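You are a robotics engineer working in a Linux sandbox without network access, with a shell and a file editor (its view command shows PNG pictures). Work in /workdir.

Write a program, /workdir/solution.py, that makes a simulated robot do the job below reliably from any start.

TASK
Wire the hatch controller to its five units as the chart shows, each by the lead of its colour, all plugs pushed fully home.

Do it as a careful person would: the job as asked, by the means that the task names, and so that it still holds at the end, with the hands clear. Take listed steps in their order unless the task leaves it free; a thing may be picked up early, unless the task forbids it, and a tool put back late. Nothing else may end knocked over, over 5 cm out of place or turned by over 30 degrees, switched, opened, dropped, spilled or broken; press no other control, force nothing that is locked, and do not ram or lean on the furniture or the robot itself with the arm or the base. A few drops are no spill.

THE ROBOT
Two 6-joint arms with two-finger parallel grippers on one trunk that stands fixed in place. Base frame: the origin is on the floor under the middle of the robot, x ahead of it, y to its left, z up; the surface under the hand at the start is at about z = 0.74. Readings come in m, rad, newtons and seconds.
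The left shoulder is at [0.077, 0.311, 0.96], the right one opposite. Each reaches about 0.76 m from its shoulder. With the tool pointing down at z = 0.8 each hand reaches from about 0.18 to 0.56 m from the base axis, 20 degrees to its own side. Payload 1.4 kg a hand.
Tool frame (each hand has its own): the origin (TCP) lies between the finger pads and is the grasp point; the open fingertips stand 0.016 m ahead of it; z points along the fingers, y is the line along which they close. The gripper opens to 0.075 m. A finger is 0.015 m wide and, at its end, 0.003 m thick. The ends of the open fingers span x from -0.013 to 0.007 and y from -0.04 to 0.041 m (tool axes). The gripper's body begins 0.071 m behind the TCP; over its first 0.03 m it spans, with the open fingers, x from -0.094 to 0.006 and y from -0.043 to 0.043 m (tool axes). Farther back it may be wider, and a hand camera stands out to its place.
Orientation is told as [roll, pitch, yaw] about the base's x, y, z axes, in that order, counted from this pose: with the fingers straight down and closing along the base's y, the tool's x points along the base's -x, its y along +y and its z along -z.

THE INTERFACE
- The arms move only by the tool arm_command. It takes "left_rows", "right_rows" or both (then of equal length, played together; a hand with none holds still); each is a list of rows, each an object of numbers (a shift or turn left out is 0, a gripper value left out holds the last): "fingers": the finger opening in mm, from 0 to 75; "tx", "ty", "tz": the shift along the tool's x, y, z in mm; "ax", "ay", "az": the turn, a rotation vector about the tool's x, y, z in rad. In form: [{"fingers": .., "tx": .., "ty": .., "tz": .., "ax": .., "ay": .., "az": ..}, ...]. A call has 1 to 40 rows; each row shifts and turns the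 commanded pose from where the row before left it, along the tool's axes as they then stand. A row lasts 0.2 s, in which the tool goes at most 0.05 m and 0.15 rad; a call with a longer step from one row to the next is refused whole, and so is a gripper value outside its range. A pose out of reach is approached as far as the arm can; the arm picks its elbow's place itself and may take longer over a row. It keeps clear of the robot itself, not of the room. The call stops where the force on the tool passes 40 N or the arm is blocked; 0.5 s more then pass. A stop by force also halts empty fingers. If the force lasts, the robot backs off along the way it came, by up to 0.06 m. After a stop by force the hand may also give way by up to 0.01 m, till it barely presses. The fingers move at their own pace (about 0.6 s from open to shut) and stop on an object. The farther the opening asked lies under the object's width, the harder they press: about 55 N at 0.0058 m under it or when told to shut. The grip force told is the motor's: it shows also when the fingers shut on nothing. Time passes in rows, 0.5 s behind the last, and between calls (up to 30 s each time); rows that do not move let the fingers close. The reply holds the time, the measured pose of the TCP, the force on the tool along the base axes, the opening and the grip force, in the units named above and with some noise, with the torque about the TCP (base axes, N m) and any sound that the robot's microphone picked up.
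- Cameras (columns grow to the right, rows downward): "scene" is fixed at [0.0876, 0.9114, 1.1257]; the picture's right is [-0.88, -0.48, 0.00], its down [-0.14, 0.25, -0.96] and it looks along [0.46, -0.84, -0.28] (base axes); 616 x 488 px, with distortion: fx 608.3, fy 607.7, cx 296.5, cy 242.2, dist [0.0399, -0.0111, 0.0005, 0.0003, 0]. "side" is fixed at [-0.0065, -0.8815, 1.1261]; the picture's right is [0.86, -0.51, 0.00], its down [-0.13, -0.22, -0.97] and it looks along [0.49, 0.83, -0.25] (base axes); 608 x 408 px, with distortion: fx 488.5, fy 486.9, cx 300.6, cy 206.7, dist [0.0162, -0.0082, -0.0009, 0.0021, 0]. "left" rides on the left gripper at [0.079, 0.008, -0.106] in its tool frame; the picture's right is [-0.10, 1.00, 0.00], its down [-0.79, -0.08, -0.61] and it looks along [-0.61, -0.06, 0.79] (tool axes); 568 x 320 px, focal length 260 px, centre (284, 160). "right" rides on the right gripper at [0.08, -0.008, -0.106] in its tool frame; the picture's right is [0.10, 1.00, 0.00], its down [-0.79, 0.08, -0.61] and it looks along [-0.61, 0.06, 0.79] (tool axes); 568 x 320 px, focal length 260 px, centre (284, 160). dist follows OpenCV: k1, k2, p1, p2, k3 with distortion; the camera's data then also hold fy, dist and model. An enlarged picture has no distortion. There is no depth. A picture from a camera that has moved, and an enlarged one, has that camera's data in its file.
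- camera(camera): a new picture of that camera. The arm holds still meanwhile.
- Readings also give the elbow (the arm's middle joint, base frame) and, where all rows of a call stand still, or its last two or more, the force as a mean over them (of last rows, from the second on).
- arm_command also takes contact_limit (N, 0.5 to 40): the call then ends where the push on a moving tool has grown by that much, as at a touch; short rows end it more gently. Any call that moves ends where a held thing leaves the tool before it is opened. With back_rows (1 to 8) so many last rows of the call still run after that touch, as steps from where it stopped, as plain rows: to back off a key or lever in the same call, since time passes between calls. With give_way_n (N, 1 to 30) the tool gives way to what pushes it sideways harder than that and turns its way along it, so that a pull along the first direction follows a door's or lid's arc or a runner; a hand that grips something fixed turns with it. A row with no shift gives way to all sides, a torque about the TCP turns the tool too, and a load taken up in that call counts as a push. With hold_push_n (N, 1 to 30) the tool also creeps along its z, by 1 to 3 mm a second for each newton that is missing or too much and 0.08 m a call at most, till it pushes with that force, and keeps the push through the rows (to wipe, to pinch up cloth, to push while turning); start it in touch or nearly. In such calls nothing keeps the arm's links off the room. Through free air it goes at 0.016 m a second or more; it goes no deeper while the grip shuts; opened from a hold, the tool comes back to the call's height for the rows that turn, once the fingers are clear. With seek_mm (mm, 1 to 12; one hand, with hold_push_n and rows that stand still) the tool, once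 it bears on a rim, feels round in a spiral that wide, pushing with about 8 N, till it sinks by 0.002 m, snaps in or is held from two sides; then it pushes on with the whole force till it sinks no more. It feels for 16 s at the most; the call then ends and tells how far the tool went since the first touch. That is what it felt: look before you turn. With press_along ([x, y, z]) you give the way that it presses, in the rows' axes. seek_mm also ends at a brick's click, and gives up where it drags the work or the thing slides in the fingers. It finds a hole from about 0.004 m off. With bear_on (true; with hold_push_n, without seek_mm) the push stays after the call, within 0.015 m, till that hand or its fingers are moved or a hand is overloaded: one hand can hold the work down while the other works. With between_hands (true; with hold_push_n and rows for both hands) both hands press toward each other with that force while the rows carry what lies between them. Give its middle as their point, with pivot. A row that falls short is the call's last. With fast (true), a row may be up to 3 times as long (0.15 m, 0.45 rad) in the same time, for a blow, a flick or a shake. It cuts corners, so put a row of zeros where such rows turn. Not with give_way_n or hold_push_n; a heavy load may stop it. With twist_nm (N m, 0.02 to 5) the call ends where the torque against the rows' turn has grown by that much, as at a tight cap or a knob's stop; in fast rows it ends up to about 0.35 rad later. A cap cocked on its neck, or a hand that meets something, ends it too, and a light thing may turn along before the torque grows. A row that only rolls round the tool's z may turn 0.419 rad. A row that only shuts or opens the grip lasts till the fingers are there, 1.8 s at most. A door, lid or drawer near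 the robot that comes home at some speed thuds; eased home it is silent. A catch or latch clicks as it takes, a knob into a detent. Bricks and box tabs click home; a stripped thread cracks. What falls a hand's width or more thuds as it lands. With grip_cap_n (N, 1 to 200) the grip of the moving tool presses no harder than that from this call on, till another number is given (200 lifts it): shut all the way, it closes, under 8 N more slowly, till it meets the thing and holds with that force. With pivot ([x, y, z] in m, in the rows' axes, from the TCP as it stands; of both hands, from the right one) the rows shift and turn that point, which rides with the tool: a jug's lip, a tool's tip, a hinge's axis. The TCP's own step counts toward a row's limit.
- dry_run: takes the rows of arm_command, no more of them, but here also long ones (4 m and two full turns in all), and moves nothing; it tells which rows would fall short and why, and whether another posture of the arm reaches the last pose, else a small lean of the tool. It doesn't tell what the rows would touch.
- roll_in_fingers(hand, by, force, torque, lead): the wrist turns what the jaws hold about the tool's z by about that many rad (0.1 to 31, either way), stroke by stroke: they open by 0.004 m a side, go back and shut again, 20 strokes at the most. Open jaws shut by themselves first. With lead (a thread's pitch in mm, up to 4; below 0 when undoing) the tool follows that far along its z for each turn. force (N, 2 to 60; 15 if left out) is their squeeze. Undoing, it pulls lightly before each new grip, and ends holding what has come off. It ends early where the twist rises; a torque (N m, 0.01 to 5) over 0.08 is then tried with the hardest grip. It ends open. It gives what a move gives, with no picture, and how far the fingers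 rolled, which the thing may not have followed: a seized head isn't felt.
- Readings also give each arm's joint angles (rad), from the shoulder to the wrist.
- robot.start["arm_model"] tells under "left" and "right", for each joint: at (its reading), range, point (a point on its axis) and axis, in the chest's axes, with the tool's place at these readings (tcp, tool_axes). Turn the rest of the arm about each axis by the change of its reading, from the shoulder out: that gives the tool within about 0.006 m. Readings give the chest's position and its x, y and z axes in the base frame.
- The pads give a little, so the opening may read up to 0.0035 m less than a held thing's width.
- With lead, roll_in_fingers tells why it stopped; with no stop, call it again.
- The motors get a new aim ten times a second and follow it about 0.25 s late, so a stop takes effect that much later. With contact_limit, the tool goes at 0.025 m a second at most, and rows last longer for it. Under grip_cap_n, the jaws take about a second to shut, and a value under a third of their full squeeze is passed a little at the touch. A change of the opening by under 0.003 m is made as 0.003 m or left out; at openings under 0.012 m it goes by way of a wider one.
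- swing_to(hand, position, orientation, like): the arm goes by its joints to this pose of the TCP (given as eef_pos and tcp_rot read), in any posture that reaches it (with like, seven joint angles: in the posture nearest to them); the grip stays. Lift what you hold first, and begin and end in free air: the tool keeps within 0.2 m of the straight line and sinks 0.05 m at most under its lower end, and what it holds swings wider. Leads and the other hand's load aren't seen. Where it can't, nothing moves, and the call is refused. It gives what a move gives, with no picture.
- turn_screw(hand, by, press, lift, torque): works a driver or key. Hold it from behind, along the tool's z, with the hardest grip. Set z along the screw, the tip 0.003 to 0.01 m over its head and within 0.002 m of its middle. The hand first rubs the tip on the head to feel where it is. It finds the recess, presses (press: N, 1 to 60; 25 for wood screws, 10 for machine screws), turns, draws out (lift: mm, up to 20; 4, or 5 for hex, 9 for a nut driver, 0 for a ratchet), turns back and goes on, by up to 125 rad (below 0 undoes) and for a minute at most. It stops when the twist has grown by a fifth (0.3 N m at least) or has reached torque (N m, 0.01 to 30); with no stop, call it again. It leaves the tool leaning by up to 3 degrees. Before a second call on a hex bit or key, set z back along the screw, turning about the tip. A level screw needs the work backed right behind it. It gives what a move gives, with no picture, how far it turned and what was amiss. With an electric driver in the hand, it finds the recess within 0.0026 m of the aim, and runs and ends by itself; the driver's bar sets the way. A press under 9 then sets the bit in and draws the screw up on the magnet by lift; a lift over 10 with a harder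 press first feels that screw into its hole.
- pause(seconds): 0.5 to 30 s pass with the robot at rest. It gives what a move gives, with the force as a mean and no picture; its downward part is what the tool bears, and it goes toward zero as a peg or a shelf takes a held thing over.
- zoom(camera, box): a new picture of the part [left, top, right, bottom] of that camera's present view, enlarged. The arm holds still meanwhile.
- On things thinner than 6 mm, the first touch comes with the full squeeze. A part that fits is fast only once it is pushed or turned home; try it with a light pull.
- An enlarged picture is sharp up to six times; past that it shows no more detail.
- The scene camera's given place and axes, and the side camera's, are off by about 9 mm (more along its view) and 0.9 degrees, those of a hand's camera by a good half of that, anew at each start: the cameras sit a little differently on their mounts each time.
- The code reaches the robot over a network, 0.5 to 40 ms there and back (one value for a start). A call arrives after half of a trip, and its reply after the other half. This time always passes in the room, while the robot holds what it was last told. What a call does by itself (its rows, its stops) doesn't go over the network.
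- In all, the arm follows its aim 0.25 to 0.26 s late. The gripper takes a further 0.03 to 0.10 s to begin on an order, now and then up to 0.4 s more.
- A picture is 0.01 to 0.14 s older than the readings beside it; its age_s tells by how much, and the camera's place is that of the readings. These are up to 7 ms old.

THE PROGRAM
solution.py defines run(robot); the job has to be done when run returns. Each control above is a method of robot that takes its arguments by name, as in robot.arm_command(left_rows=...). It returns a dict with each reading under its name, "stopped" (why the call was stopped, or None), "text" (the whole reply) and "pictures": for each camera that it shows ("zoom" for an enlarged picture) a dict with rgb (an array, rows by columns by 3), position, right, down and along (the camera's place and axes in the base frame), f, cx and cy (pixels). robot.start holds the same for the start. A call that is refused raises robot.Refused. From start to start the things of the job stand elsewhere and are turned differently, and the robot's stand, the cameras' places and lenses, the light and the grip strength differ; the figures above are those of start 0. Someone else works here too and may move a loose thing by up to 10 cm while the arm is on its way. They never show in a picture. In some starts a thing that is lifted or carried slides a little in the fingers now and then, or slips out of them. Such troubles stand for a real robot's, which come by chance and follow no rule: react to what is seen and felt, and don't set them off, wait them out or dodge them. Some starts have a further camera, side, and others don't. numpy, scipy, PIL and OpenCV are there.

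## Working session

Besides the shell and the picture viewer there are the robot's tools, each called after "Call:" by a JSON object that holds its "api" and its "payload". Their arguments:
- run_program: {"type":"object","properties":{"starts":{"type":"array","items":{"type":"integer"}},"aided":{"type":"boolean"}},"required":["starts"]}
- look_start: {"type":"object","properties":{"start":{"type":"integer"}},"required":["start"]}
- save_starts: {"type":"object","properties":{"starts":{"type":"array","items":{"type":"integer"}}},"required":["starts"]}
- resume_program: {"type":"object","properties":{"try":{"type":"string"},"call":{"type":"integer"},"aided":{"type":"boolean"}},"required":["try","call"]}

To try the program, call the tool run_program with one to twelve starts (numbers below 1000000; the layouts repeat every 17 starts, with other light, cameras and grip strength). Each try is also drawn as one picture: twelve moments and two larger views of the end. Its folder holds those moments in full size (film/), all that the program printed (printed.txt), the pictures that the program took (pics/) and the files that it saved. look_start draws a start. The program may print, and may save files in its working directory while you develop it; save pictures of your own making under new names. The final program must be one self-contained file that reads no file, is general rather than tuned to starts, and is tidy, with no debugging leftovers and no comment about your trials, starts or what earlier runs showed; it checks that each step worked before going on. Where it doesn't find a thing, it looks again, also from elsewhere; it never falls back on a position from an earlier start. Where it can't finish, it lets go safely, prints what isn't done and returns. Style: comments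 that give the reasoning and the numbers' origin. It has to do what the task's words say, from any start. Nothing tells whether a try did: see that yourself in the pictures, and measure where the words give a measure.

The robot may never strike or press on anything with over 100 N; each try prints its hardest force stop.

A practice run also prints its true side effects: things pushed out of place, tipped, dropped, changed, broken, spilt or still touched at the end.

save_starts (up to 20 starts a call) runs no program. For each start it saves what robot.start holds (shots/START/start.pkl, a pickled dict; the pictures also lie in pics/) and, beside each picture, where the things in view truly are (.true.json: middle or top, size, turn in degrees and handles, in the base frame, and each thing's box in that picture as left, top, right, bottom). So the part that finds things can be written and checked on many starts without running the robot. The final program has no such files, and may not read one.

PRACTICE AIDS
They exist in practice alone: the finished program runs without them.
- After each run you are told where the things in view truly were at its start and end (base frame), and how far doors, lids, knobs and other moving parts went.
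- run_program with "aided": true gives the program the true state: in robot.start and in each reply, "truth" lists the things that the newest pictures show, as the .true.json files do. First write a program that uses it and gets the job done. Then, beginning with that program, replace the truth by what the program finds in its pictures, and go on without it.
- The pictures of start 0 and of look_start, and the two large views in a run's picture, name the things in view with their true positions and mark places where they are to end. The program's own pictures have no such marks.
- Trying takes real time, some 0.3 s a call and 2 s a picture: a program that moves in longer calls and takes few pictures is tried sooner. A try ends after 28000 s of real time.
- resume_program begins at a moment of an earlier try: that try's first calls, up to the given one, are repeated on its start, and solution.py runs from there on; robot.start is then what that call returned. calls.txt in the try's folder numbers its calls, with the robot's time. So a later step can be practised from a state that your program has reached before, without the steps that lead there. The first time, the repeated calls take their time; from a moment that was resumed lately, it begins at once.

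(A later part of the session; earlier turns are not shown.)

```bash
cd /workdir; cat parts/50_arm* parts/60_grip*
```

```text
# ---------------------------------------------------------------- moving an arm

# A joint rests this far (rad) short of its aim, held by friction; measured by slow reversals.
FRICTION = np.array([4.5, 12, 11, 9, 7, 7]) * 1e-3
# The joints that gravity doesn't load have backlash: the link trails the motor's reading by this.
BACKLASH = np.array([0.14, 0, 0, 0, 0.06, 0]) * DEG
STIFFNESS = np.array([80.0, 80, 80, 10, 10, 10])   # of the joints' control, N m per rad
# Longest step of a row (m). FAST leaves room under the limit of 0.05 for taking up the friction.
LONGEST, FAST, STEADY, SLOW = 0.046, 0.036, 0.02, 0.005
TURN_LEVER = 0.33   # m of step that count as 1 rad of turn: the ratio of a row's two limits
MOST_ROWS = 40
# The robot refuses to bring a hand into its stand, a block out to these x, |y| and z, or this near
# to its own upper arm. Both were mapped with dry runs, and hold about 10 mm to spare.
STAND, ELBOW_ROOM = np.array([0.175, 0.46, 0.86]), 60 * MM
OPEN_HAND = hand_points(75 * MM)


def tool_pose(position, yaw, tilt):
    """The tool with its fingers swung by tilt from straight down toward the heading yaw."""
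    return pose(position, turn(yaw * UP) @ turn((0, -tilt, 0)) @ FINGERS_DOWN)


def tool_yaw(tool):
    return np.arctan2(-tool[..., 0, 1], tool[..., 1, 1])


def distance(start, goal):
    step = inverse(start) @ goal
    return max(norm(step[:3, 3]), TURN_LEVER * norm(turn_vector(step[:3, :3])))


def progress(rows):
    """The share of a move that is done after each row; it starts and ends softly."""
    pace = np.ones(max(int(rows + 2.6), 3))
    pace[[0, -2, -1]] = 0.6, 0.6, 0.2
    return np.cumsum(pace) / pace.sum()


class Arm:
    """One arm. Poses and angles are true ones; q holds the joints' readings and aim their last command."""

    def __init__(self, robot, table, side, adrift):
        self.robot, self.table, self.cal, self.side = robot, table, table.cal, side
        self.chain = self.cal.chains[side]
        self.outward = np.sign(self.chain.points[0, 1])
        self.frame = Shot(robot.start["pictures"][side])
        self.adrift = adrift      # the sides whose command the robot has changed; shared by both arms
        self.lag = np.zeros(6)    # where the links stand in their backlash
        self.play = np.zeros(6)   # what the last look at the panel found beyond that
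        self.sag = np.zeros(6)    # the middle of the friction band, learnt as the arm moves
        self.heard = ""
        self.read(robot.start)
        self.aim = self.q.copy()

    def read(self, reply):
        # The pose is told with more digits than the joint angles, so it refines them.
        axes = Rotation.from_euler("xyz", reply[self.side + "_tcp_rot"]).as_matrix() @ FINGERS_DOWN
        rounded = np.array(reply[self.side + "_joint angles"])[Chain.JOINTS]
        self.q = self.chain.solve(pose(reply[self.side + "_eef_pos"], axes), rounded)[0]
        self.opening = reply[self.side + "_gripper_width"]
        self.heard += str(reply.get("heard", ""))

    @property
    def angles(self):
        return self.q + self.lag + self.play + self.cal.joint_errors(self.side, self.q)

    @property
    def tool(self):
        return self.chain.forward(self.angles)

    @property
    def camera(self):
        return self.tool @ self.cal.mount(self.side)

    @property
    def offsets(self):
        return self.cal.arm_values(self.side)[:6]

    def limits(self, spare):
        return self.chain.low + self.offsets + spare, self.chain.high + self.offsets - spare

    def posture(self, tools):
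        """The arm's bearing, the hand's roll from it, and the share of the arm's length in use, roughly."""
        base, shoulder, elbow, wrist = self.chain.points[:4]
        wrists = (tools @ np.r_[carry(inverse(self.chain.tool), wrist), 1])[..., :3] - base
        bearing = np.arctan2(wrists[..., 1], wrists[..., 0])
        span = np.hypot(norm(wrists[..., :2]) - norm((shoulder - base)[:2]), wrists[..., 2] - (shoulder - base)[2])
        return bearing, wrap(tool_yaw(tools) - bearing), span / (norm(elbow - shoulder) + norm(wrist - elbow))

    def usage(self, tools):
        """A quick guess, for many poses at once, of the share of the arm's range that they use up."""
        _, roll, stretch = self.posture(tools)
        camera = tools[..., :3, :3] @ CAMERA_CORNERS.T + tools[..., :3, 3:]
        off_stand = (np.abs(camera) - STAND[:, None]).max(axis=-2).min(axis=-1)
        # Folded to about a quarter of its length, the arm brings the camera up to its shoulder.
        return np.max([np.abs(roll) / self.chain.high[5], stretch, 1.27 - stretch, 1 - off_stand / 0.2], axis=0)

    def room_to_robot(self, angles):
        tool, pivots, _ = self.chain.links(angles - self.offsets)
        points = carry(tool, OPEN_HAND)
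        limb = np.vstack([np.linspace(pivots[0] - 0.1 * UP, pivots[1], 6), np.linspace(pivots[1], pivots[2], 10)])
        return min((np.abs(points) - STAND).max(axis=1).min(), norm(points[:, None] - limb).min() - ELBOW_ROOM)

    def reach(self, tool, spare=0.06):
        """The angles for a tool pose, with spare rad to the end of every joint's range; or None."""
        bearing, roll, _ = self.posture(tool)
        seed = np.array([bearing * self.chain.axes[0, 2], 0.8, 1.6, 0.8, 1.57, roll * self.chain.axes[5, 2]])
        angles, miss = self.chain.solve(tool, seed, self.limits(spare))
        return angles if miss < 0.1 * MM and self.room_to_robot(angles) > (spare - 0.1) * 0.1 else None

    def clearance(self, tools, opening):
        points = hand_points(opening)
        return self.table.clearance(np.array([carry(tool, points) for tool in tools])).min()

    def plan(self, goals, step):
        """Angles, row by row, through the goals: the TCP goes straight and the joints turn it evenly."""
        path = [self.angles]
        for goal in goals:
            first, last = path[-1], self.reach(goal)
            if last is None:
                raise Hindered("a pose is out of reach")
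            start = self.chain.forward(first)
            for share in progress(max(distance(start, goal), 0.2 * np.abs(last - first).max()) / step):
                angles = first + share * (last - first)
                tool = self.chain.forward(angles)
                tool[:3, 3] = start[:3, 3] + share * (goal - start)[:3, 3]
                path.append(self.chain.solve(tool, angles, self.limits(0.05))[0])

    def aims_along(self, path):
        """Aims that lead each joint by its friction, on the side to which it is going."""
        lead, band, aims = self.aim - self.sag - self.q - self.lag, FRICTION + BACKLASH, []
        for before, angles in zip(path, path[1:]):
            lead = np.clip(lead + 3 * (angles - before), np.minimum(lead, -band), np.maximum(lead, band))
            lead = np.where(np.abs(angles - before) > 0.005, np.clip(lead, -band, band), lead)
            aims.append(angles - self.cal.joint_errors(self.side, angles) - self.play + self.sag + lead)
        return aims

    def within_rows(self, aims):
        """The aims, with more put between those that lie farther apart than a row can go."""
        spaced = []
        for before, after in zip([self.aim, *aims], aims):
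            count = int(distance(self.chain.forward(before), self.chain.forward(after)) / LONGEST) + 1
            spaced += list(np.linspace(before, after, count + 1)[1:])
        return spaced

    def anchor(self):
        """After a stop the commanded pose is unknown; a swing to where the tool is makes it known again."""
        if self.side not in self.adrift:
            return
        self.adrift.remove(self.side)
        self.read(self.robot.pause(seconds=0.5))
        self.aim, tool = self.q.copy(), self.chain.forward(self.q)
        turned = Rotation.from_matrix(tool[:3, :3] @ FINGERS_DOWN).as_euler("xyz")
        try:
            self.read(self.robot.swing_to(hand=self.side, position=tool[:3, 3].tolist(), orientation=turned.tolist()))
        except self.robot.Refused:
            pass   # then the measured pose is the best guess of the command

    def send(self, aims, fingers=None):
        """Rows count from the last commanded pose, so any aims can be told as rows."""
        self.anchor()
        aims = self.within_rows(aims)
        for first in range(0, len(aims), MOST_ROWS):
            part = np.array([self.aim, *aims[first:first + MOST_ROWS]])
            tools, rows = [self.chain.forward(aim) for aim in part], []
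            for before, after in zip(tools, tools[1:]):
                step = inverse(before) @ after
                values = np.r_[step[:3, 3] / MM, turn_vector(step[:3, :3])].tolist()
                rows.append(dict(zip(("tx", "ty", "tz", "ax", "ay", "az"), values)))
            if fingers is not None:
                rows[0]["fingers"] = fingers / MM
            reply = self.robot.arm_command(**{self.side + "_rows": rows})
            motor, self.aim = self.q, part[-1]
            self.read(reply)
            # Replay the motors' way through friction and backlash, to know where the links now are.
            for aim in part - self.sag:
                moved = np.clip(motor, aim - FRICTION, aim + FRICTION)
                moved = np.where(np.abs(moved - self.q) > 2 * FRICTION, moved, motor)
                self.lag, motor = np.clip(self.lag - (moved - motor), -BACKLASH, BACKLASH), moved
            self.lag = np.clip(self.lag - (self.q - motor), -BACKLASH, BACKLASH)
            if reply["stopped"] or "out of reach" in reply["text"]:
                self.adrift.update(SIDES)
                raise Hindered(reply["stopped"] or "the arm fell short")

    def follow(self, path, fingers=None, touching=False):
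        self.send(self.aims_along(path), fingers)
        if not touching:
            last = path[-1] - path[-4]
            off = self.aim - self.q - np.sign(last) * FRICTION - self.sag
            self.sag += np.where(np.abs(last) > FRICTION, 0.4 * np.clip(off, -FRICTION, FRICTION), 0)

    def move(self, *goals, step=FAST, fingers=None, touching=False):
        self.anchor()
        self.follow(self.plan(goals, step), fingers, touching)

    def travel(self, *goals, step=FAST, fingers=None):
        """As move, but by way of the lowest height at which the hand clears the obstacles."""
        self.anchor()
        start, opening = self.tool, max(self.opening, fingers or 0)
        room = min(12 * MM, self.clearance([start, goals[-1]], opening) - 3 * MM)
        own_room = min(self.room_to_robot(self.angles), 0) - 5 * MM
        for height in self.cal.table + np.array([0, 0.09, 0.13, 0.18]):
            way = [raised(tool, max(height - tool[2, 3], 0)) for tool in (start, *goals)]
            path = self.plan(way[int(start[2, 3] >= height):] + [goals[-1]] * int(goals[-1][2, 3] < height), step)
            if (self.clearance(map(self.chain.forward, path), opening) > room
                    and min(map(self.room_to_robot, path)) > own_room):
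                return self.follow(path, fingers)
        raise Hindered("there is no free way")

    def set_fingers(self, opening):
        self.anchor()
        self.send([self.aim], opening)

    def strained(self, goal, point, force):
        """The aim at which the joints hold the tool at goal while it pushes with a force at a point."""
        angles = self.chain.solve(goal, self.angles)[0]
        _, pivots, axes = self.chain.links(angles)
        return angles - self.angles + self.q + self.sag + np.cross(axes, point - pivots) @ force / STIFFNESS

    def look(self, whole=True):
        look = Look(self.side, self.q + self.lag, self.opening)
        look.play = self.play.copy()
        if whole:
            look.shots.append(Shot(self.robot.camera(camera=self.side)["pictures"][self.side]))
        return look

    def crop(self, look, middle, times):
        """Add an enlarged picture round a pixel of the whole one to a look."""
        size = self.frame.size / times
        corner = np.clip(middle - size / 2, 0, self.frame.size - size)
        reply = self.robot.zoom(camera=self.side, box=np.r_[corner, corner + size].tolist())
        look.shots.append(Shot(reply["pictures"]["zoom"]))
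        return look.shots[-1]

    def enlarge(self, look, point, times):
        return self.crop(look, self.frame.pixels(carry(inverse(self.cal.camera(look)), point)), times)

    def look_at_panel(self):
        """A look with the nearest socket in view enlarged."""
        look = self.look()
        sockets = np.array([self.cal.socket(name)[:3, 3] for name in SOCKETS])
        sockets = sockets[self.frame.shows(self.frame.pixels(carry(inverse(self.camera), sockets)), 10)]
        if len(sockets):
            self.enlarge(look, sockets[norm(sockets - self.tool[:3, 3]).argmin()], 2.2)
        return look

    def learn(self, look):
        """Take a look of the unloaded arm into the calibration; tells how many marks held."""
        count = self.cal.add(look) or self.cal.add(look, 15.0)
        self.play, look.shots = look.play.copy(), []
        return count

    def measure_fingertips(self):
        """Tie the camera to the fingers. It needs a plain ground behind them; tells whether it held."""
        mount, points, rays = self.cal.mount(self.side), [], []
        for opening in (60 * MM, 32 * MM):   # wide enough not to take one finger for the other
            self.set_fingers(opening)
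            for way in (-1, 1):
                points.append(FINGERTIP * (1, way, 1) + (0, way * self.opening / 2, 0))
                shot = self.enlarge(self.look(False), carry(self.tool, points[-1] - (5 * MM, 0, 5 * MM)), 5)
                rays.append(find_fingertip(shot, mount, points[-1]))
                if rays[-1] is None:
                    return False
        # Four rays fix the camera's three shifts with room to spare, so a false tip shows as a misfit.
        found = np.array(points), np.array(rays), np.full(4, 0.2 * MM / norm(mount[:3, 3]))
        miss, by_point = ray_residuals(mount, *found, 1e3)
        jac = by_point.reshape(-1, 3)
        if np.abs(miss - jac @ np.linalg.lstsq(jac, miss, rcond=None)[0]).max() > 3:
            return False
        self.cal.fingertips[self.side] = found
        self.cal.fit((30, 5, 2))
        return True


# ---------------------------------------------------------------- taking up and laying down a plug

PAD = np.array([1.0, 0, 12.5]) * MM   # where a fingertip that is down on the table meets a grip's side
# The fingers lean toward the nose by tilt, or toward the cable if backward, and meet the grip back
# from its face.
Hold = namedtuple("Hold", "backward tilt back")
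# To plug in, the fingers must lean and keep back far enough to pass under the boxes' upper edges.
PLUGGING_HOLDS = [Hold(False, tilt * DEG, back * MM) for back in (16, 19, 22, 14) for tilt in (35, 39, 31)]
MOVING_HOLDS = [[Hold(backward, tilt * DEG, back * MM) for back in (14, 19, 9, 23, 5)]
                for tilt in (10, 0, 20, 28, -12, 35, 41, -24) for backward in (False, True)]
HOVER = 50 * MM     # over a plug, from where the hand camera sees it between the fingers
LEEWAY = 5 * MM     # between each open finger and the grip
CARRY = 60 * MM     # over the table: above the plugs that are home, yet no height to fall from
SPARE = 0.12        # rad that a plan keeps to the joints' limits, for what a closer look will change


def holding(plug, hold):
    """The tool's pose in the plug's frame; the fingers end 0.5 mm over the plug's underside."""
    tool = tool_pose((0, 0, 0), np.pi * hold.backward, hold.tilt)
    lowest = carry(tool, np.array([(6, 0, 17), (-1, 0, 17)]) * MM)[:, 2].min()
    return pose((-hold.back - carry(tool, PAD)[0], 0, 0.5 * MM - plug.height / 2 - lowest)) @ tool


def cable_in_the_way(table, plug, place, back):
    """The share of the ground on which the fingers come down and shut that a cable covers, high or low."""
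    beside = [[(x * MM - back, way * (plug.width / 2 + y * MM), z + 2.5 * MM)
               for x in range(-6, 7, 2) for y in (3, 5, 7, 9) for way in (-1, 1)]
              for z in (-plug.height / 2, plug.height / 2)]
    return table.cables(carry(place, beside), PLUGS).mean(axis=1).max()


def choose_hold(arm, plug, place, holds, spare=SPARE):
    """The first of the holds that the arm can take from straight above, or None."""
    for hold in holds:
        tools = [raised(place @ holding(plug, hold), height) for height in np.linspace(0, CARRY, 5)]
        if (arm.usage(tools[0]) < 1.1 and arm.clearance(tools, plug.width + 2 * LEEWAY) > 40 * MM * spare
                and all(arm.reach(tool, spare) is not None for tool in (tools[0], tools[-1]))):
            return hold
    return None


def look_closely(arm, plug, expected):
    """Where a plug lies, by the camera of the hand over it. Its roll is left out: the fingers undo that."""
    table, look, spot = arm.table, arm.look_at_panel(), carry(expected, plug.middle)
    arm.learn(look)
    view = table.view(look, arm.enlarge(look, spot, 3))
    place, share, count = fit_plug(plug, expected, [view], LYING, (5, 3, 2, 1, 0.6))
    trace("close", plug.colour, round(share, 2), count, six(inverse(expected) @ place), view=view, plug=plug, place=place)
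    if share < 0.75 or count < 50:   # a true fit has a share of 0.8 or more, unless a cable hides a part
        spots = [spot] + [other for other in thick_spots(view, plug) if 8 * MM < norm(other - spot) < 35 * MM]
        place, _ = max((recognise(view, plug, other, LYING) for other in spots), key=lambda fit: fit[1])
    table.views.append(view)
    table.sighting = place
    if place is None:
        table.phantoms.append(spot)
        raise Hindered(f"the {plug.colour} plug isn't where it seemed to be")
    return place @ pose(axes=turn((-np.arctan2(place[2, 1], place[2, 2]), 0, 0)))


def take(arm, plug, place, holds):
    """Shut the fingers on a plug's grip, where the least cable is; gives its pose in the tool's frame."""
    opening = plug.width + 2 * LEEWAY
    arm.travel(raised(place @ holding(plug, choose_hold(arm, plug, place, holds)), HOVER), fingers=opening)
    for _ in range(3):
        first = look_closely(arm, plug, place)
        cable = {back: cable_in_the_way(arm.table, plug, first, back) for back in {hold.back for hold in holds}}
        hold = choose_hold(arm, plug, first, sorted(holds, key=lambda h: round(cable[h.back], 1)), 0.08)
        if hold is None:
            break
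        trace("hold", show(hold), {round(b / MM): round(float(c), 2) for b, c in sorted(cable.items())})
        relative = holding(plug, hold)
        arm.travel(raised(first @ relative, HOVER / 2), step=STEADY)
        place = look_closely(arm, plug, first)
        if norm((first - place)[:3, 3]) < LEEWAY:
            arm.move(place @ relative, step=SLOW, touching=True)
            trace("down", (inverse(place) @ arm.tool @ inverse(relative))[:3, 3] / MM)
            arm.table.sighting = None
            arm.set_fingers(0)
            trace("width", (arm.opening - plug.width) / MM)
            if has_grip(arm, plug):
                held = inverse(relative)   # the fingers have centred the plug and turned it their way
                held[[0, 2], 3] = (inverse(arm.tool) @ place)[[0, 2], 3]
                return held
            arm.set_fingers(opening)
            holds = [other for other in holds if other.back != hold.back]
        arm.move(raised(arm.tool, HOVER - (arm.tool - place @ relative)[2, 3]), step=STEADY)
    raise Hindered(f"the fingers get no clean hold of the {plug.colour} plug")


def has_grip(arm, plug):
    """The pads give by up to 3.5 mm; a cable alone reads 5 mm at most, one beside the grip 3 mm more than it."""
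    return -3.5 * MM < arm.opening - plug.width < 0.8 * MM


def lift(arm):
    if arm.tool[2, 3] < arm.cal.table + CARRY - 5 * MM:
        arm.move(raised(arm.tool, arm.cal.table + CARRY - arm.tool[2, 3]), step=STEADY)


def bring(arm, plug, held, goal):
    """Carry the held plug to over a goal."""
    lift(arm)
    arm.travel(raised(goal, arm.cal.table + CARRY - goal[2, 3]) @ inverse(held), step=0.028)
    if not has_grip(arm, plug):
        raise Hindered(f"the {plug.colour} plug has slipped out")


def lay_down(arm, plug, held, goal):
    bring(arm, plug, held, goal)
    arm.learn(arm.look_at_panel())
    goal = raised(goal, arm.cal.table + plug.height / 2 + MM - goal[2, 3])
    arm.move(raised(goal, 10 * MM) @ inverse(held), goal @ inverse(held), step=STEADY, touching=True)
    arm.set_fingers(plug.width + 2 * LEEWAY)


# A cable droops from about 80 mm behind a held plug's face, and reaches 0.44 m from there to the
# other plug. Held 0.39 m high, it leaves that plug on the table, where it can't swing, and draws it
# along only 0.15 m behind, so that it cuts no corner and climbs over other cables.
DROOP, TOW_HEIGHT, TRAIL = 80 * MM, 0.39, 0.15
TOW_LANE = 0.19   # before the fronts; the table ends at 0.24 to 0.28


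def aloft(arm, held, point, roll):
    """The tool pose that holds the cable as near to a point as it can, pitched as little as the wrist needs."""
    base = arm.chain.points[0]
    radius = norm((point - base)[:2])
    for nudge, pitch in product(sorted(np.arange(-0.2, 0.21, 0.02), key=abs), np.arange(0, 91, 6) * DEG):
        target = position = point + (point - base) * (1, 1, 0) * nudge / radius
        for _ in range(4):
            tool = (level_pose(position, np.arctan2(*(position - base)[1::-1]))
                    @ pose(axes=turn((0, -pitch, 0))) @ tool_pose((0, 0, 0), roll, 0))
            position = position + target - carry(tool @ held, (-DROOP, 0, 0))
        if norm((tool[:3, 3] - base)[:2]) > 0.17 and arm.reach(tool, SPARE) is not None:
            return tool
    raise Hindered("the arm can't hold the lead high enough")


def tow(arm, held, mate, goal):
    """Draw the held plug's mate round the end of the row and along its front, to a lead's length from the goal."""
    table = arm.table
    (depth, _), (right, goal_right) = table.across([mate[:3, 3], goal[:3, 3]])
    way, beside = np.sign(right), ROW_END + 60 * MM
    first_roll, last_roll = (arm.posture(tool)[1] for tool in (arm.tool, goal @ inverse(held)))
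    corners = [(*table.across(arm.tool[:3, 3]), TOW_HEIGHT - 0.05, first_roll)]
    if abs(right) < beside:
        corners.append((depth + 0.04, way * (beside + TRAIL), TOW_HEIGHT, first_roll))
    lane = np.linspace(way * (beside + 0.06), goal_right + way * 0.25, 4)
    corners += [(TOW_LANE, along, TOW_HEIGHT, np.clip(last_roll, -1.3, 1.3)) for along in lane]
    # It comes down over the lane, so that the slack falls away from the row.
    corners.append((TOW_LANE, goal_right + way * 0.06, 0.14, last_roll))
    lift(arm)
    arm.travel(*[aloft(arm, held, table.spot(*corner), roll) for *corner, roll in corners], step=0.028)
```

```bash
cd /workdir; cat parts/70_plug* parts/80_job*; cat dev/logwrap.py dev/main.py dev/s.sh dev/build.sh
```

```text
# ---------------------------------------------------------------- plugging in

# Doubt of a held plug's pose: the fingers fix its side position, yaw and roll, but it can slide and pitch.
HELD = (1.5 * MM, 0.5 * MM, 0.8 * MM, 0.6 * DEG, 3.5 * DEG, 1.2 * DEG)
# Doubt of the pose of a plug in a socket: only its depth is open.
SEATED = (5 * MM, 0.3 * MM, 0.2 * MM, 0.6 * DEG, 0.6 * DEG, 0.6 * DEG)
# Pushes (N): one that only seats the nose, one that drives it some way in if it has found the hole,
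# and those that send it home. Push fits need up to 24 N; the arm stops at a reading of 40 N.
TOUCH, PROBE, HOME_PUSHES = 5, 13, (24, 28)
HOME = 1.5 * MM   # twice the error of a plug's depth as it is seen


def measure_held(arm, plug, held):
    """The plug's pose in the tool's frame, by sight. If it isn't found in place, it may have slid."""
    look = arm.look(False)
    shot = arm.enlarge(look, carry(arm.tool @ held, plug.middle), 4)
    view = View(shot, arm.camera, np.zeros(shot.grey.shape, np.uint8), arm.cal.table)
    place, share, count = fit_plug(plug, arm.tool @ held, [view], HELD)
    trace("held", plug.colour, six(inverse(arm.tool @ held) @ place), round(share, 2), count, arm.opening / MM, view=view, plug=plug, place=place, tool=arm.tool, held=held, opening=arm.opening)
    return inverse(arm.tool) @ place


def nose_offset(arm, plug, held, name):
    """Where the tip of the held plug is in the socket's frame, by sight of the panel."""
    look = arm.look_at_panel()
    if not arm.cal.place(look):
        raise Hindered(f"the surroundings of {name} are not to be seen")
    return carry(inverse(arm.cal.socket(name)) @ arm.cal.tool(look) @ held, (plug.nose, 0, 0))


def push(arm, name, force, advance):
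    """Push along the socket's axis, following the plug by advance, and ease off.

    The joints are springs, so a force is commanded as the aims that it would take.
    """
    socket, start = arm.cal.socket(name), arm.tool
    rising = np.linspace(0, 1, 7)[1:]
    course = [(share, TOUCH + (force - TOUCH) * share) for share in rising] + [(1, force)] * 2
    course += [(1, force + (TOUCH - force) * share) for share in rising[1::2]]
    try:
        arm.send([arm.strained(pose(socket[:3, 0] * advance * share) @ start, socket[:3, 3], socket[:3, 0] * load)
                  for share, load in course])
    except Hindered:   # a hard push on a plug that is home can count as blocked; what follows checks on it
        arm.anchor()


def enter(arm, plug, held, name):
    """Bring the nose into the hole; gives the plug's pose in the hand and how deep the nose is."""
    def facing(gap):
        return arm.cal.socket(name) @ pose((-plug.nose - gap, *bias)) @ inverse(held)

    bias = np.zeros(2)
    arm.move(facing(30 * MM), step=STEADY)
    # The holes take a nose from about 1.2 mm off. If it meets the front, neighbouring places are tried.
    for offset in np.array([(0, 0), (0, 0), (0, 1.5), (0, -1.5), (1.3, 0), (-1.3, 0), (0, 3), (0, -3)]) * MM:
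        arm.learn(arm.look_at_panel())
        held = measure_held(arm, plug, held)
        if arm.clearance([facing(-plug.nose)], arm.opening) < 0:
            raise Hindered(f"the {plug.colour} plug has slid too far in the fingers")
        # A slow, steady approach keeps every joint sliding; small corrections would stick and jump.
        arm.move(facing(12 * MM), step=SLOW)
        arm.learn(arm.look_at_panel())
        arm.move(facing(3 * MM), step=SLOW)
        before = nose_offset(arm, plug, held, name)
        arm.move(facing(-5 * MM), step=SLOW, touching=True)
        socket = arm.cal.socket(name)
        arm.send([arm.strained(arm.tool, socket[:3, 3], socket[:3, 0] * TOUCH)])
        touched = nose_offset(arm, plug, held, name)
        push(arm, name, PROBE, 2 * MM)
        probed = nose_offset(arm, plug, held, name)
        trace("enter", name, bias / MM, before / MM, touched / MM, probed / MM, arm.heard)
        if probed[0] > 4.5 * MM or probed[0] > max(touched[0] + 1.3 * MM, 1.5 * MM):
            return held, probed[0]
        bias += 0.7 * (offset - touched[1:])
        arm.move(pose(-10 * MM * socket[:3, 0]) @ arm.tool, facing(24 * MM), step=0.01)
    raise Hindered(f"the {plug.colour} plug doesn't go into {name}")


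def seated_depth(arm, look, plug, name):
    """How far the plug in a socket stands out from home, or None if no plug is seen there."""
    socket = arm.cal.socket(name)
    middle = carry(socket, plug.middle)
    shot = arm.enlarge(look, middle, min(norm(arm.camera[:3, 3] - middle) / 0.04, 6))
    view = arm.table.view(look, shot, blocks=[])
    place, share, count = fit_plug(plug, socket, [view], SEATED, (5, 3, 2, 1, 0.6))
    trace("seated", name, six(inverse(socket) @ place), round(share, 2), count, view=view, plug=plug, place=place)
    return -(inverse(socket) @ place)[0, 3] if share > 0.35 and count > 30 else None


def latched(arm):
    return arm.heard.rfind("snap") > arm.heard.rfind("pop")


def plug_in(arm, plug, held, name):
    """Push the held plug home, let go of it and see that it stays; if it stands out, take it and push again."""
    bring(arm, plug, held, arm.cal.socket(name) @ pose((-plug.nose - 30 * MM, 0, 0)))
    arm.heard = ""
    held, depth = enter(arm, plug, held, name)
    for _ in range(2):
        for force in HOME_PUSHES:
            push(arm, name, force, max(plug.nose - depth, 0))
            if latched(arm):
                break
            depth = nose_offset(arm, plug, held, name)[0]
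            trace("NOSNAP", force, (depth - plug.nose) / MM, arm.heard)
        arm.send([arm.q + arm.sag])
        if not latched(arm) and depth < plug.nose - HOME:
            raise Hindered(f"the {plug.colour} plug sticks in {name}")
        arm.set_fingers(plug.width + 2 * LEEWAY)
        arm.move(pose((-3 * MM, 0, HOVER)) @ arm.tool, step=STEADY)
        look = arm.look_at_panel()
        arm.learn(look)
        short = seated_depth(arm, look, plug, name)
        if short is None:
            break
        if short < HOME:
            return arm.table.home.add(name)
        arm.heard, depth = "", plug.nose - short
        arm.move(arm.cal.socket(name) @ pose((-short, 0, 0)) @ inverse(held), step=SLOW)
        arm.set_fingers(0)
    raise Hindered(f"the {plug.colour} plug isn't home in {name}")


# ---------------------------------------------------------------- the job

# The wiring chart: each lead's colour and the two sockets that it joins.
WIRING = {"white": ("LAMP", "port 3"), "green": ("SENSOR", "port 2"), "red": ("MOTOR", "port 1"),
          "yellow": ("port 5", "SCREEN"), "blue": ("port 4", "READER")}
# The task leaves the order free. In this one no finished lead comes to lie over the plugs that wait
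# in front of the row, and those are gone before yellow and red are brought across from its ends.
ORDER = ("port 4", "LAMP", "port 3", "SENSOR", "port 2", "READER", "SCREEN", "port 5", "MOTOR", "port 1")
LANE = 0.17   # the farthest before the fronts that a plug is laid: still well on the table
# Where the hand cameras look from: x, y outward, z of the TCP, yaw outward and tilt in degrees.
# Parked, the shut fingers hide only the chart.
PARK = (0.22, 0.44, 1.0, -26, 10)
LOOKOUTS = [(0.45, 0.42, 0.95, -12, 5), (0.28, 0.10, 0.96, -10, 0), (0.46, 0.49, 0.92, -55, 5),
            (0.26, 0.14, 0.90, -30, -15), (0.30, 0.50, 0.96, 30, 0), (0.28, 0.30, 0.96, 0, 0)]
PLAIN_GROUND = [(0.30, 0.42, 0.85, 20, 0), (0.27, 0.36, 0.85, 0, 0), (0.33, 0.48, 0.85, 40, 0),
                (0.28, 0.45, 0.82, -30, 0), (0.30, 0.25, 0.82, 60, 0)]
INSPECTIONS = [(0.40, 0.15, 0.93, 0, 22), (0.40, 0.28, 0.90, 0, 30), (0.40, 0.04, 0.90, 0, 30)]
PANEL_VIEWS = [(0.33, 0.13, 0.92, -8, 35), (0.36, -0.05, 0.86, 0, 30), (0.35, 0.20, 0.86, 15, 45),
               (0.36, 0.24, 0.85, -25, 20), (0.36, 0.33, 0.83, -5, 35)]


def station(arm, x, y, z, yaw, tilt):
    return tool_pose((x, arm.outward * y, z), arm.outward * yaw * DEG, tilt * DEG)


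def lead_of(name):
    """A socket's plug, the socket at its lead's other end, and 1 if it is the right one of the two, else -1."""
    colour, ends = next(item for item in WIRING.items() if name in item[1])
    other = ends[1 - ends.index(name)]
    return PLUGS[colour], other, np.sign(SOCKETS[name][0] - SOCKETS[other][0])


class Job:
    def __init__(self, robot):
        self.cal = Calibration(robot.start)
        self.table = Table(self.cal)
        adrift = set()
        self.arms = [Arm(robot, self.table, side, adrift) for side in SIDES]
        self.load = None   # the arm that has taken a plug, the plug, and its pose in the tool's frame
        self.mishaps = 0   # tries in a row at which no plug was taken up

    def survey(self):
        """Calibrate each arm by looks at its own fingertips and, from several sides, at the panel."""
        for arm in self.arms:
            arm.move(station(arm, *PARK))
        for arm in self.arms:
            for place in PLAIN_GROUND:
                arm.move(station(arm, *place), fingers=60 * MM)
                if arm.measure_fingertips():
                    break
            found = False
            for place in PANEL_VIEWS:
                arm.move(station(arm, *place), fingers=20 * MM)
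                look = arm.look()
                ahead = (self.cal.panel[0, 3], arm.tool[1, 3], self.cal.panel[2, 3])
                row = arm.frame.pixels(carry(inverse(arm.camera), ahead))[1]
                for share in (0.25, 0.75):
                    arm.crop(look, np.array([share * arm.frame.size[0], row]), 2)
                found = found or self.cal.add_first(look) > 0
                if found:
                    self.cal.add(look)
                    trace("survey", arm.side, arm.learn(look))
            arm.move(station(arm, *PARK), fingers=0)
            if not found:
                raise Hindered(f"the {arm.side} camera doesn't find the controller")
        for arm in self.arms:
            self.overlook(arm, blocks=self.table.blocks()[:len(BOXES)])
        self.table.find_chart()
        trace("panel", self.cal.values[24:27] / MM, self.cal.values[27] / DEG, "chart", self.table.chart, self.cal.fingertips.keys())

    def overlook(self, arm, blocks=None):
        """All that a hand camera sees, in four enlarged pictures that overlap by a plug's length."""
        look = arm.look()
        shots = [arm.crop(look, arm.frame.size * corner, 1.8) for corner in product((0, 1), repeat=2)]
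        arm.learn(look)
        views = [self.table.view(look, shot, blocks) for shot in shots]
        self.table.views += views
        return look, views

    def scan(self, arm, plug, found):
        """Add the loose plugs of a lead that an arm sees to those found so far, as (pose, share that agrees)."""
        look, views = self.overlook(arm)
        tried = list(self.table.phantoms)
        for spot in (spot for view in views for spot in thick_spots(view, plug)):
            known = tried + [carry(place, plug.middle) for place, share in found if share > 0.75]
            depth, right = self.table.across(spot)
            on_chart = depth < -CHART_FOOT * MM and abs(right - self.table.chart * MM) < CHART_WIDTH * MM / 2
            if (norm((spot - arm.chain.points[0])[:2]) < 0.72 and spot[1] * arm.outward > -0.12
                    and depth < 0.29 and not on_chart and all(norm(spot - other) > 15 * MM for other in known)):
                tried.append(spot)
                place, share = recognise(self.table.view(look, arm.enlarge(look, spot, 6)), plug, spot, FLAT)
                if place is not None:
                    same = [fit for fit in found if norm(carry(place - fit[0], plug.middle)) < 11 * MM]
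                    found[:] = [fit for fit in found if all(fit is not other for other in same)]
                    found.append(max(same + [(place, share)], key=lambda fit: fit[1]))
        return sum(view.leads[plug.colour].sum() for view in views)

    def find(self, plug, count):
        """The poses of a lead's loose plugs. Looks from other places too while some are missing."""
        table = self.table
        found = [] if table.sighting is None else [(table.sighting, 1.0)]
        table.views, table.sighting = [], None
        seen = {arm: self.scan(arm, plug, found) for arm in self.arms}
        for pair in zip(LOOKOUTS[::2], LOOKOUTS[1::2]):
            for arm in sorted(self.arms, key=seen.get, reverse=True):
                for lookout in pair:
                    if len(found) < count:
                        trace("LOOKOUT", arm.side, lookout)
                        arm.travel(station(arm, *lookout))
                        self.scan(arm, plug, found)
                self.park(arm)
        if not found:
            table.phantoms = []
            raise Hindered(f"no loose {plug.colour} plug is to be seen")
        trace("FOUND", plug.colour, *[where(self, place) + "%.2f" % share for place, share in found], truth(self, plug))
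        return [place for place, _ in sorted(found, key=lambda fit: -fit[1])[:count]]

    def park(self, arm):
        if distance(arm.tool, station(arm, *PARK)) > 0.03:
            lift(arm)
            arm.travel(station(arm, *PARK))
            arm.set_fingers(0)

    def pluggers(self, name):
        """The arms that can push a plug into a socket, the nearer first. The elbow must stay bent."""
        tool = self.cal.socket(name) @ holding(lead_of(name)[0], PLUGGING_HOLDS[0])
        arms = sorted(self.arms, key=lambda arm: arm.posture(tool)[2])
        return [arm for arm in arms if arm is arms[0] or arm.posture(tool)[2] < 0.93]

    def places_to_lay(self, plug, mate):
        """Poses on the table in front of the row and beside it, and what cables near them cost."""
        cell = 3 * MM
        depth, right = np.meshgrid(np.arange(-0.12, LANE + 0.05, cell), np.arange(-0.52, 0.52, cell))
        ground = self.table.spot(depth, right, 2.5 * MM)
        others = [colour for colour in PLUGS if colour != plug.colour]
        taken = np.any([self.table.cables(ground + height * MM * UP, others) for height in (0, 8, 16)], axis=0)
        for name in self.table.home:   # from a socket, a cable runs straight and high for 0.1 m
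            taken |= (np.abs(right - SOCKETS[name][0] * MM) < cell) & (depth < 0.1)
        if mate is not None:
            taken |= norm(ground - carry(mate, plug.middle)) < 25 * MM
        room = cv2.distanceTransform((~taken).astype(np.uint8), cv2.DIST_L2, 0) * cell
        ground, room, depth = (a[::5, ::5] for a in (ground, room, depth))
        fit = (depth < LANE + 5 * MM) & (np.abs(ground[..., 1]) < 0.48) & (self.table.clearance(ground) > 50 * MM)
        turns = np.array([level_pose((0, 0, 0), yaw) @ pose(-plug.middle) for yaw in np.arange(0, 360, 10) * DEG])
        places = np.tile(turns, (fit.sum(), 1, 1, 1))
        places[..., :3, 3] += ground[fit][:, None] + (plug.height / 2 - 2.5 * MM) * UP
        crowding = 4 * np.maximum(35 * MM - room[fit], 0)
        return places.reshape(-1, 4, 4), np.repeat(crowding, len(turns))

    def staging_cost(self, name, mate, goals):
        """How ill places suit a plug that is then to be taken to its socket, counted as a distance (m)."""
        plug, other, _ = lead_of(name)
        middles = (goals @ np.r_[plug.middle, 1])[:, :3]
        depth, right = self.table.across(middles)
        apart = np.zeros(len(goals)) if mate is None else right - self.table.across(mate[:3, 3])[1]
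        # A lead is a springy U. It turns a plug that is let go to within 30 degrees of pointing away
        # from its mate by about 160 degrees for each metre that lies between them.
        sprung = -160 * DEG * np.clip(apart, -0.36, 0.36)
        laid = wrap(tool_yaw(goals) - sprung)
        swing = Rotation.from_rotvec((np.clip(laid, -30 * DEG, 30 * DEG) / 2 - laid)[:, None] * UP).as_matrix()
        rests = goals.copy()
        rests[:, :3, :3] = swing @ goals[:, :3, :3]
        rests[:, :3, 3] = middles - rests[:, :3, :3] @ plug.middle
        usage = np.min([arm.usage(rests @ holding(plug, PLUGGING_HOLDS[0])) for arm in self.pluggers(name)], axis=0)
        cost = (0.6 * np.maximum(usage - 0.8, 0) + 0.025 * np.abs(laid) + 0.3 * np.abs(depth - 0.11)
                + 0.1 * np.abs(right - SOCKETS[name][0] * MM))
        return cost + (other in self.table.home) * 3 * np.maximum(np.hypot(depth, apart) - 0.34, 0)

    def best_move(self, plug, place, goals, costs):
        """The cheapest of the goals to which a hand can take a plug: (cost, arm, holds, goal), or None."""
        moves = []
        for arm, (rank, holds) in product(self.arms, enumerate(MOVING_HOLDS)):
            hold = choose_hold(arm, plug, place, holds)
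            if hold is None:
                continue
            tools = goals @ holding(plug, hold)
            likely = np.flatnonzero(arm.usage(tools) < 0.96)
            for i in likely[np.argsort(costs[likely])][:60]:
                if arm.clearance([tools[i]], 30 * MM) > 12 * MM and choose_hold(arm, plug, goals[i], [hold], 0.16):
                    moves.append((costs[i] + rank * MM, arm, holds, goals[i]))
                    break
        return min(moves, key=lambda move: move[0], default=None)

    def pick_up(self, arm, plug, place, holds):
        self.mishaps += 1
        held = take(arm, plug, place, holds)
        self.load, self.mishaps = (arm, plug, held), 0
        return held

    def behind(self, place):
        """Whether a plug would catch on the row if it were dragged straight to the middle."""
        depth, right = self.table.across(place[:3, 3])
        return depth < 0 or depth < 0.12 and abs(right) > ROW_END

    def shift(self, plug, place, mate, move):
        cost, arm, holds, goal = move
        trace("SHIFT", plug.colour, arm.side, where(self, place), "->", where(self, goal), round(cost, 3), show(holds[0]))
        held = self.pick_up(arm, plug, place, holds)
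        if mate is not None and self.behind(mate):
            tow(arm, held, mate, goal)
        lay_down(arm, plug, held, goal)

    def advance(self, name):
        """Look, and do the next thing toward having a socket's plug home."""
        plug, other, end = lead_of(name)
        socket_right = SOCKETS[name][0] * MM
        places = self.find(plug, 1 if other in self.table.home else 2)
        # The right plug goes to the right socket, so that the cable doesn't cross itself. A lead from
        # behind the row makes a half turn on its way, which exchanges its sides.
        towed = len(places) > 1 and all(map(self.behind, places))
        places.sort(key=lambda place: end * self.table.across(place[:3, 3])[1], reverse=not towed)
        if len(places) > 1 and name == ORDER[0] and self.table.across(places[1][:3, 3])[1] < socket_right + 25 * MM:
            # The other plug has to wait, and would be buried under the next leads: it goes to its own side.
            goals, costs = self.places_to_lay(plug, places[0])
            depth, right = self.table.across(goals[:, :3, 3])
            costs += np.hypot(depth - 0.07, right - socket_right - 0.06) + 0.05 * np.abs(tool_yaw(goals))
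            move = self.best_move(plug, places[1], goals, costs + (right < socket_right + 40 * MM))
            if move and move[0] < 1 and self.mishaps < 2:
                return self.shift(plug, places[1], places[0], move)
        for place, mate in zip(places, places[::-1] if len(places) > 1 else [None]):
            if (mate is None or not self.behind(mate)) and self.mishaps % 3 < 2:
                for arm in self.pluggers(name):
                    if choose_hold(arm, plug, place, PLUGGING_HOLDS):
                        trace("PLUG", name, plug.colour, arm.side, where(self, place))
                        return plug_in(arm, plug, self.pick_up(arm, plug, place, PLUGGING_HOLDS), name)
            goals, costs = self.places_to_lay(plug, mate)
            costs += self.staging_cost(name, self.cal.socket(other) if other in self.table.home else mate, goals)
            move = self.best_move(plug, place, goals, costs)
            if move:
                return self.shift(plug, place, mate, move)
        raise Hindered(f"the {plug.colour} plug lies where no hand can take it")

    def put_back(self):
        """Lay a plug that a hand still holds on the nearest free ground."""
        arm, plug, held = self.load
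        arm.anchor()
        if has_grip(arm, plug):
            place = arm.tool @ held
            if abs(self.table.across(place[:3, 3])[0]) < 25 * MM:   # its nose may be in a socket
                arm.move(pose(-25 * MM * place[:3, 0]) @ arm.tool, step=0.01, touching=True)
            goals, costs = self.places_to_lay(plug, None)
            costs += norm((goals - place)[:, :3, 3]) + 0.1 * np.abs(wrap(tool_yaw(goals) - heading(place)))
            costs += arm.usage(goals @ inverse(held)) > 0.9
            for goal in goals[np.argsort(costs)[:200]]:
                tool = goal @ inverse(held)
                if arm.clearance([tool], 30 * MM) > 12 * MM and arm.reach(tool, SPARE) is not None:
                    return lay_down(arm, plug, held, goal)
            raise Hindered(f"there is no place for the {plug.colour} plug")

    def clear_hands(self):
        if self.load:
            arm, plug, _ = self.load
            persist(self.put_back)
            if arm.opening < plug.width + LEEWAY:
                persist(arm.set_fingers, plug.width + 2 * LEEWAY)
            self.load = None
        for arm in self.arms:
            persist(self.park, arm)

    def inspect(self):
        """Strike from the plugs that are home those that no camera sees there."""
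        doubtful = set(self.table.home)
        for place, arm in product(INSPECTIONS, self.arms):
            near = [name for name in ORDER if name in doubtful and self.pluggers(name)[0] is arm]
            if near:
                arm.travel(station(arm, *place))
                look = arm.look_at_panel()
                arm.learn(look)
                for name in near:
                    short = seated_depth(arm, look, lead_of(name)[0], name)
                    if short is not None and short < HOME:
                        doubtful.remove(name)
                self.park(arm)
        self.table.home -= doubtful

    def wire(self):
        self.survey()
        for _ in range(3):
            for name in ORDER:
                self.mishaps, self.table.sighting, self.table.phantoms = 0, None, []
                for _ in range(7):
                    if name not in self.table.home:
                        checkpoint(self, name)
                        attempt(self.advance, name)
                        self.clear_hands()
            attempt(self.inspect)
            self.clear_hands()
            if len(self.table.home) == len(ORDER):
                break


def attempt(step, *arguments):
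    try:
        step(*arguments)
        return True
    except Hindered as trouble:
        print(f"Trying anew: {trouble}.")
        return False


def persist(step, *arguments):
    return any(attempt(step, *arguments) for _ in range(3))


def run(robot):
    job = Job(robot)
    attempt(job.wire)
    missing = [f"{lead_of(name)[0].colour} in {name}" for name in ORDER if name not in job.table.home]
    print("Not done: " + ", ".join(missing) + "." if missing else "Done: all ten plugs are seen to be home.")


import pickle as _pickle, time as _time, traceback as _tb
np.set_printoptions(precision=2, suppress=True, linewidth=200)
_out = open('out.txt', 'w'); say = print; _L = None
def print(*a, **k): say(*a, **k, file=_out, flush=True)
def notes(o): return [t for t in o['text'].split('\n') if not t.startswith(('left_', 'right_', 'chest', 'time_s', 'head pan', 'left joints', 'right joints', 'stops so far', 'heard: snap'))]
def six(T): return np.r_[T[:3, 3] / MM, turn_vector(T[:3, :3]) / DEG]
def where(job, T): return '(d%d u%d %d°)' % (*(np.array(job.table.across(carry(T, (-0.014, 0, 0)))) / MM), heading(T) / DEG)
def show(h): return '%s t%d b%d' % ('back' if h.backward else 'fwd', round(h.tilt / DEG), round(h.back / MM))
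def _png(a): return cv2.imencode('.png', a)[1]
def trace(*a, **k):
    i = ''
    if k:
        v = k.pop('view', None); i = '#%d' % len(_L.extra)
        if v is not None: k.update(camera=v.camera, hidden=_png(v.hidden), table=v.table, call=v.shot.call)
        if 'plug' in k: k['plug'] = k['plug'].colour
        _L.extra.append(dict(k, kind=a[0]))
    print('%4d %5.0f %s%s' % (len(_L.log), _L.now, '' if a[0].isupper() else '   ', ' '.join('%.2f' % x if isinstance(x, float) else str(x) for x in a)), i)
_shot_init = Shot.__init__
def _init(s, p): _shot_init(s, p); s.call = p.get('call')
Shot.__init__ = _init
class Log:
    def __init__(s, r): s.r = r; s.log = []; s.start = r.start; s.Refused = r.Refused; s.tag = ''; s.extra = []; s.now = 0; s.states = {}
    def __getattr__(s, n):
        f = getattr(s.r, n)
        def g(**k):
            t = _time.time(); o = f(**k); s.now = o.get('time_s', s.now)
            d = {a: b for a, b in o.items() if a != 'pictures'}
            for p in o.get('pictures', {}).values(): p['call'] = len(s.log)
            d['pictures'] = {c: dict(p, rgb=cv2.imencode('.jpg', p['rgb'], [cv2.IMWRITE_JPEG_QUALITY, 97, cv2.IMWRITE_JPEG_SAMPLING_FACTOR, cv2.IMWRITE_JPEG_SAMPLING_FACTOR_444])[1]) for c, p in o.get('pictures', {}).items()}
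            s.log.append((n, k, d, _time.time() - t, s.tag))
            if n in ('arm_command', 'swing_to') and notes(o): trace('NOTE', notes(o))
            return o
        return g
    def dump(s):
        _pickle.dump((s.start, s.log), open('log.pkl', 'wb')); _pickle.dump(s.extra, open('extra.pkl', 'wb')); _pickle.dump(s.states, open('states.pkl', 'wb'))
_run = run
def run(robot):
    global _L
    _L = Log(robot); t = _time.time()
    try: main(_L)
    except Exception: print(_tb.format_exc()[-1200:]); say('EXC')
    finally: _L.dump(); print('real', round(_time.time() - t), 'cpu', round(_time.process_time()))
class Abort(Exception): pass
_tries = {}
def truth(job, plug):
    P = {}
    for n, k, d, *_ in _L.log[::-1]:
        if n not in ('camera', 'zoom'): break
        for t in d.get('truth', []):
            if t['name'] == plug.colour + ' plug': P[tuple(np.round(t['centre'], 2))] = t
    return ' '.join('T[d%d u%d z%d %d°]' % (*(np.array(job.table.across(t['centre'])) / MM), (t['centre'][2] - 0.7395) / MM, (t['yaw'] + 270) % 360 - 180) for t in P.values())
def checkpoint(job, name):
    _tries[name] = _tries.get(name, 0) + 1
    c = job.cal
    _L.states[len(_L.log)] = _pickle.dumps(dict(values=c.values, fingertips=c.fingertips, looks=[(k.side, k.q, k.opening, k.marks, k.play) for k in c.looks[:12] + c.looks[12:][-30:]], chart=job.table.chart, home=job.table.home, arms=[{n: getattr(a, n) for n in ('lag', 'play', 'sag', 'aim', 'q', 'opening')} for a in job.arms], adrift=job.arms[0].adrift))
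    if _tries[name] > MAX_TRIES: raise Abort(name)
MAX_TRIES = 6
main = _run
#!/bin/bash
# s.sh RUN START [extra regex] [from call] [to call]
f=$(ls -d /workdir/runs/$(printf %03d $1)_start$2)/out.txt
awk -v a=${4:-0} -v b=${5:-99999} '{if ($1+0>0) n=$1+0; if (n>=a && n<=b) print}' $f | grep -E "SHIFT|PLUG|FOUND|LOOKOUT|NOSNAP|Abort|ROLL|Trying|NOTE|real|Error|line |Not done|Done${3:+|$3}" | grep -v "NOTE \['stopped" | sed -e 's/; the commanded pose is now the measured one//; s/Trying anew: /  ! /; s/  */ /g; s/ r0.5//' | uniq -c | sed -e 's/^ *1 //' | cut -c1-200
#!/bin/bash
# build.sh [main.py]: lib for offline use; with a main, a logging solution.py
cd /workdir; cat parts/*.py > dev/lib.py
if [ -n "$1" ]; then (cat parts/*.py; cat dev/logwrap.py; cat $1) > solution.py; fi
```

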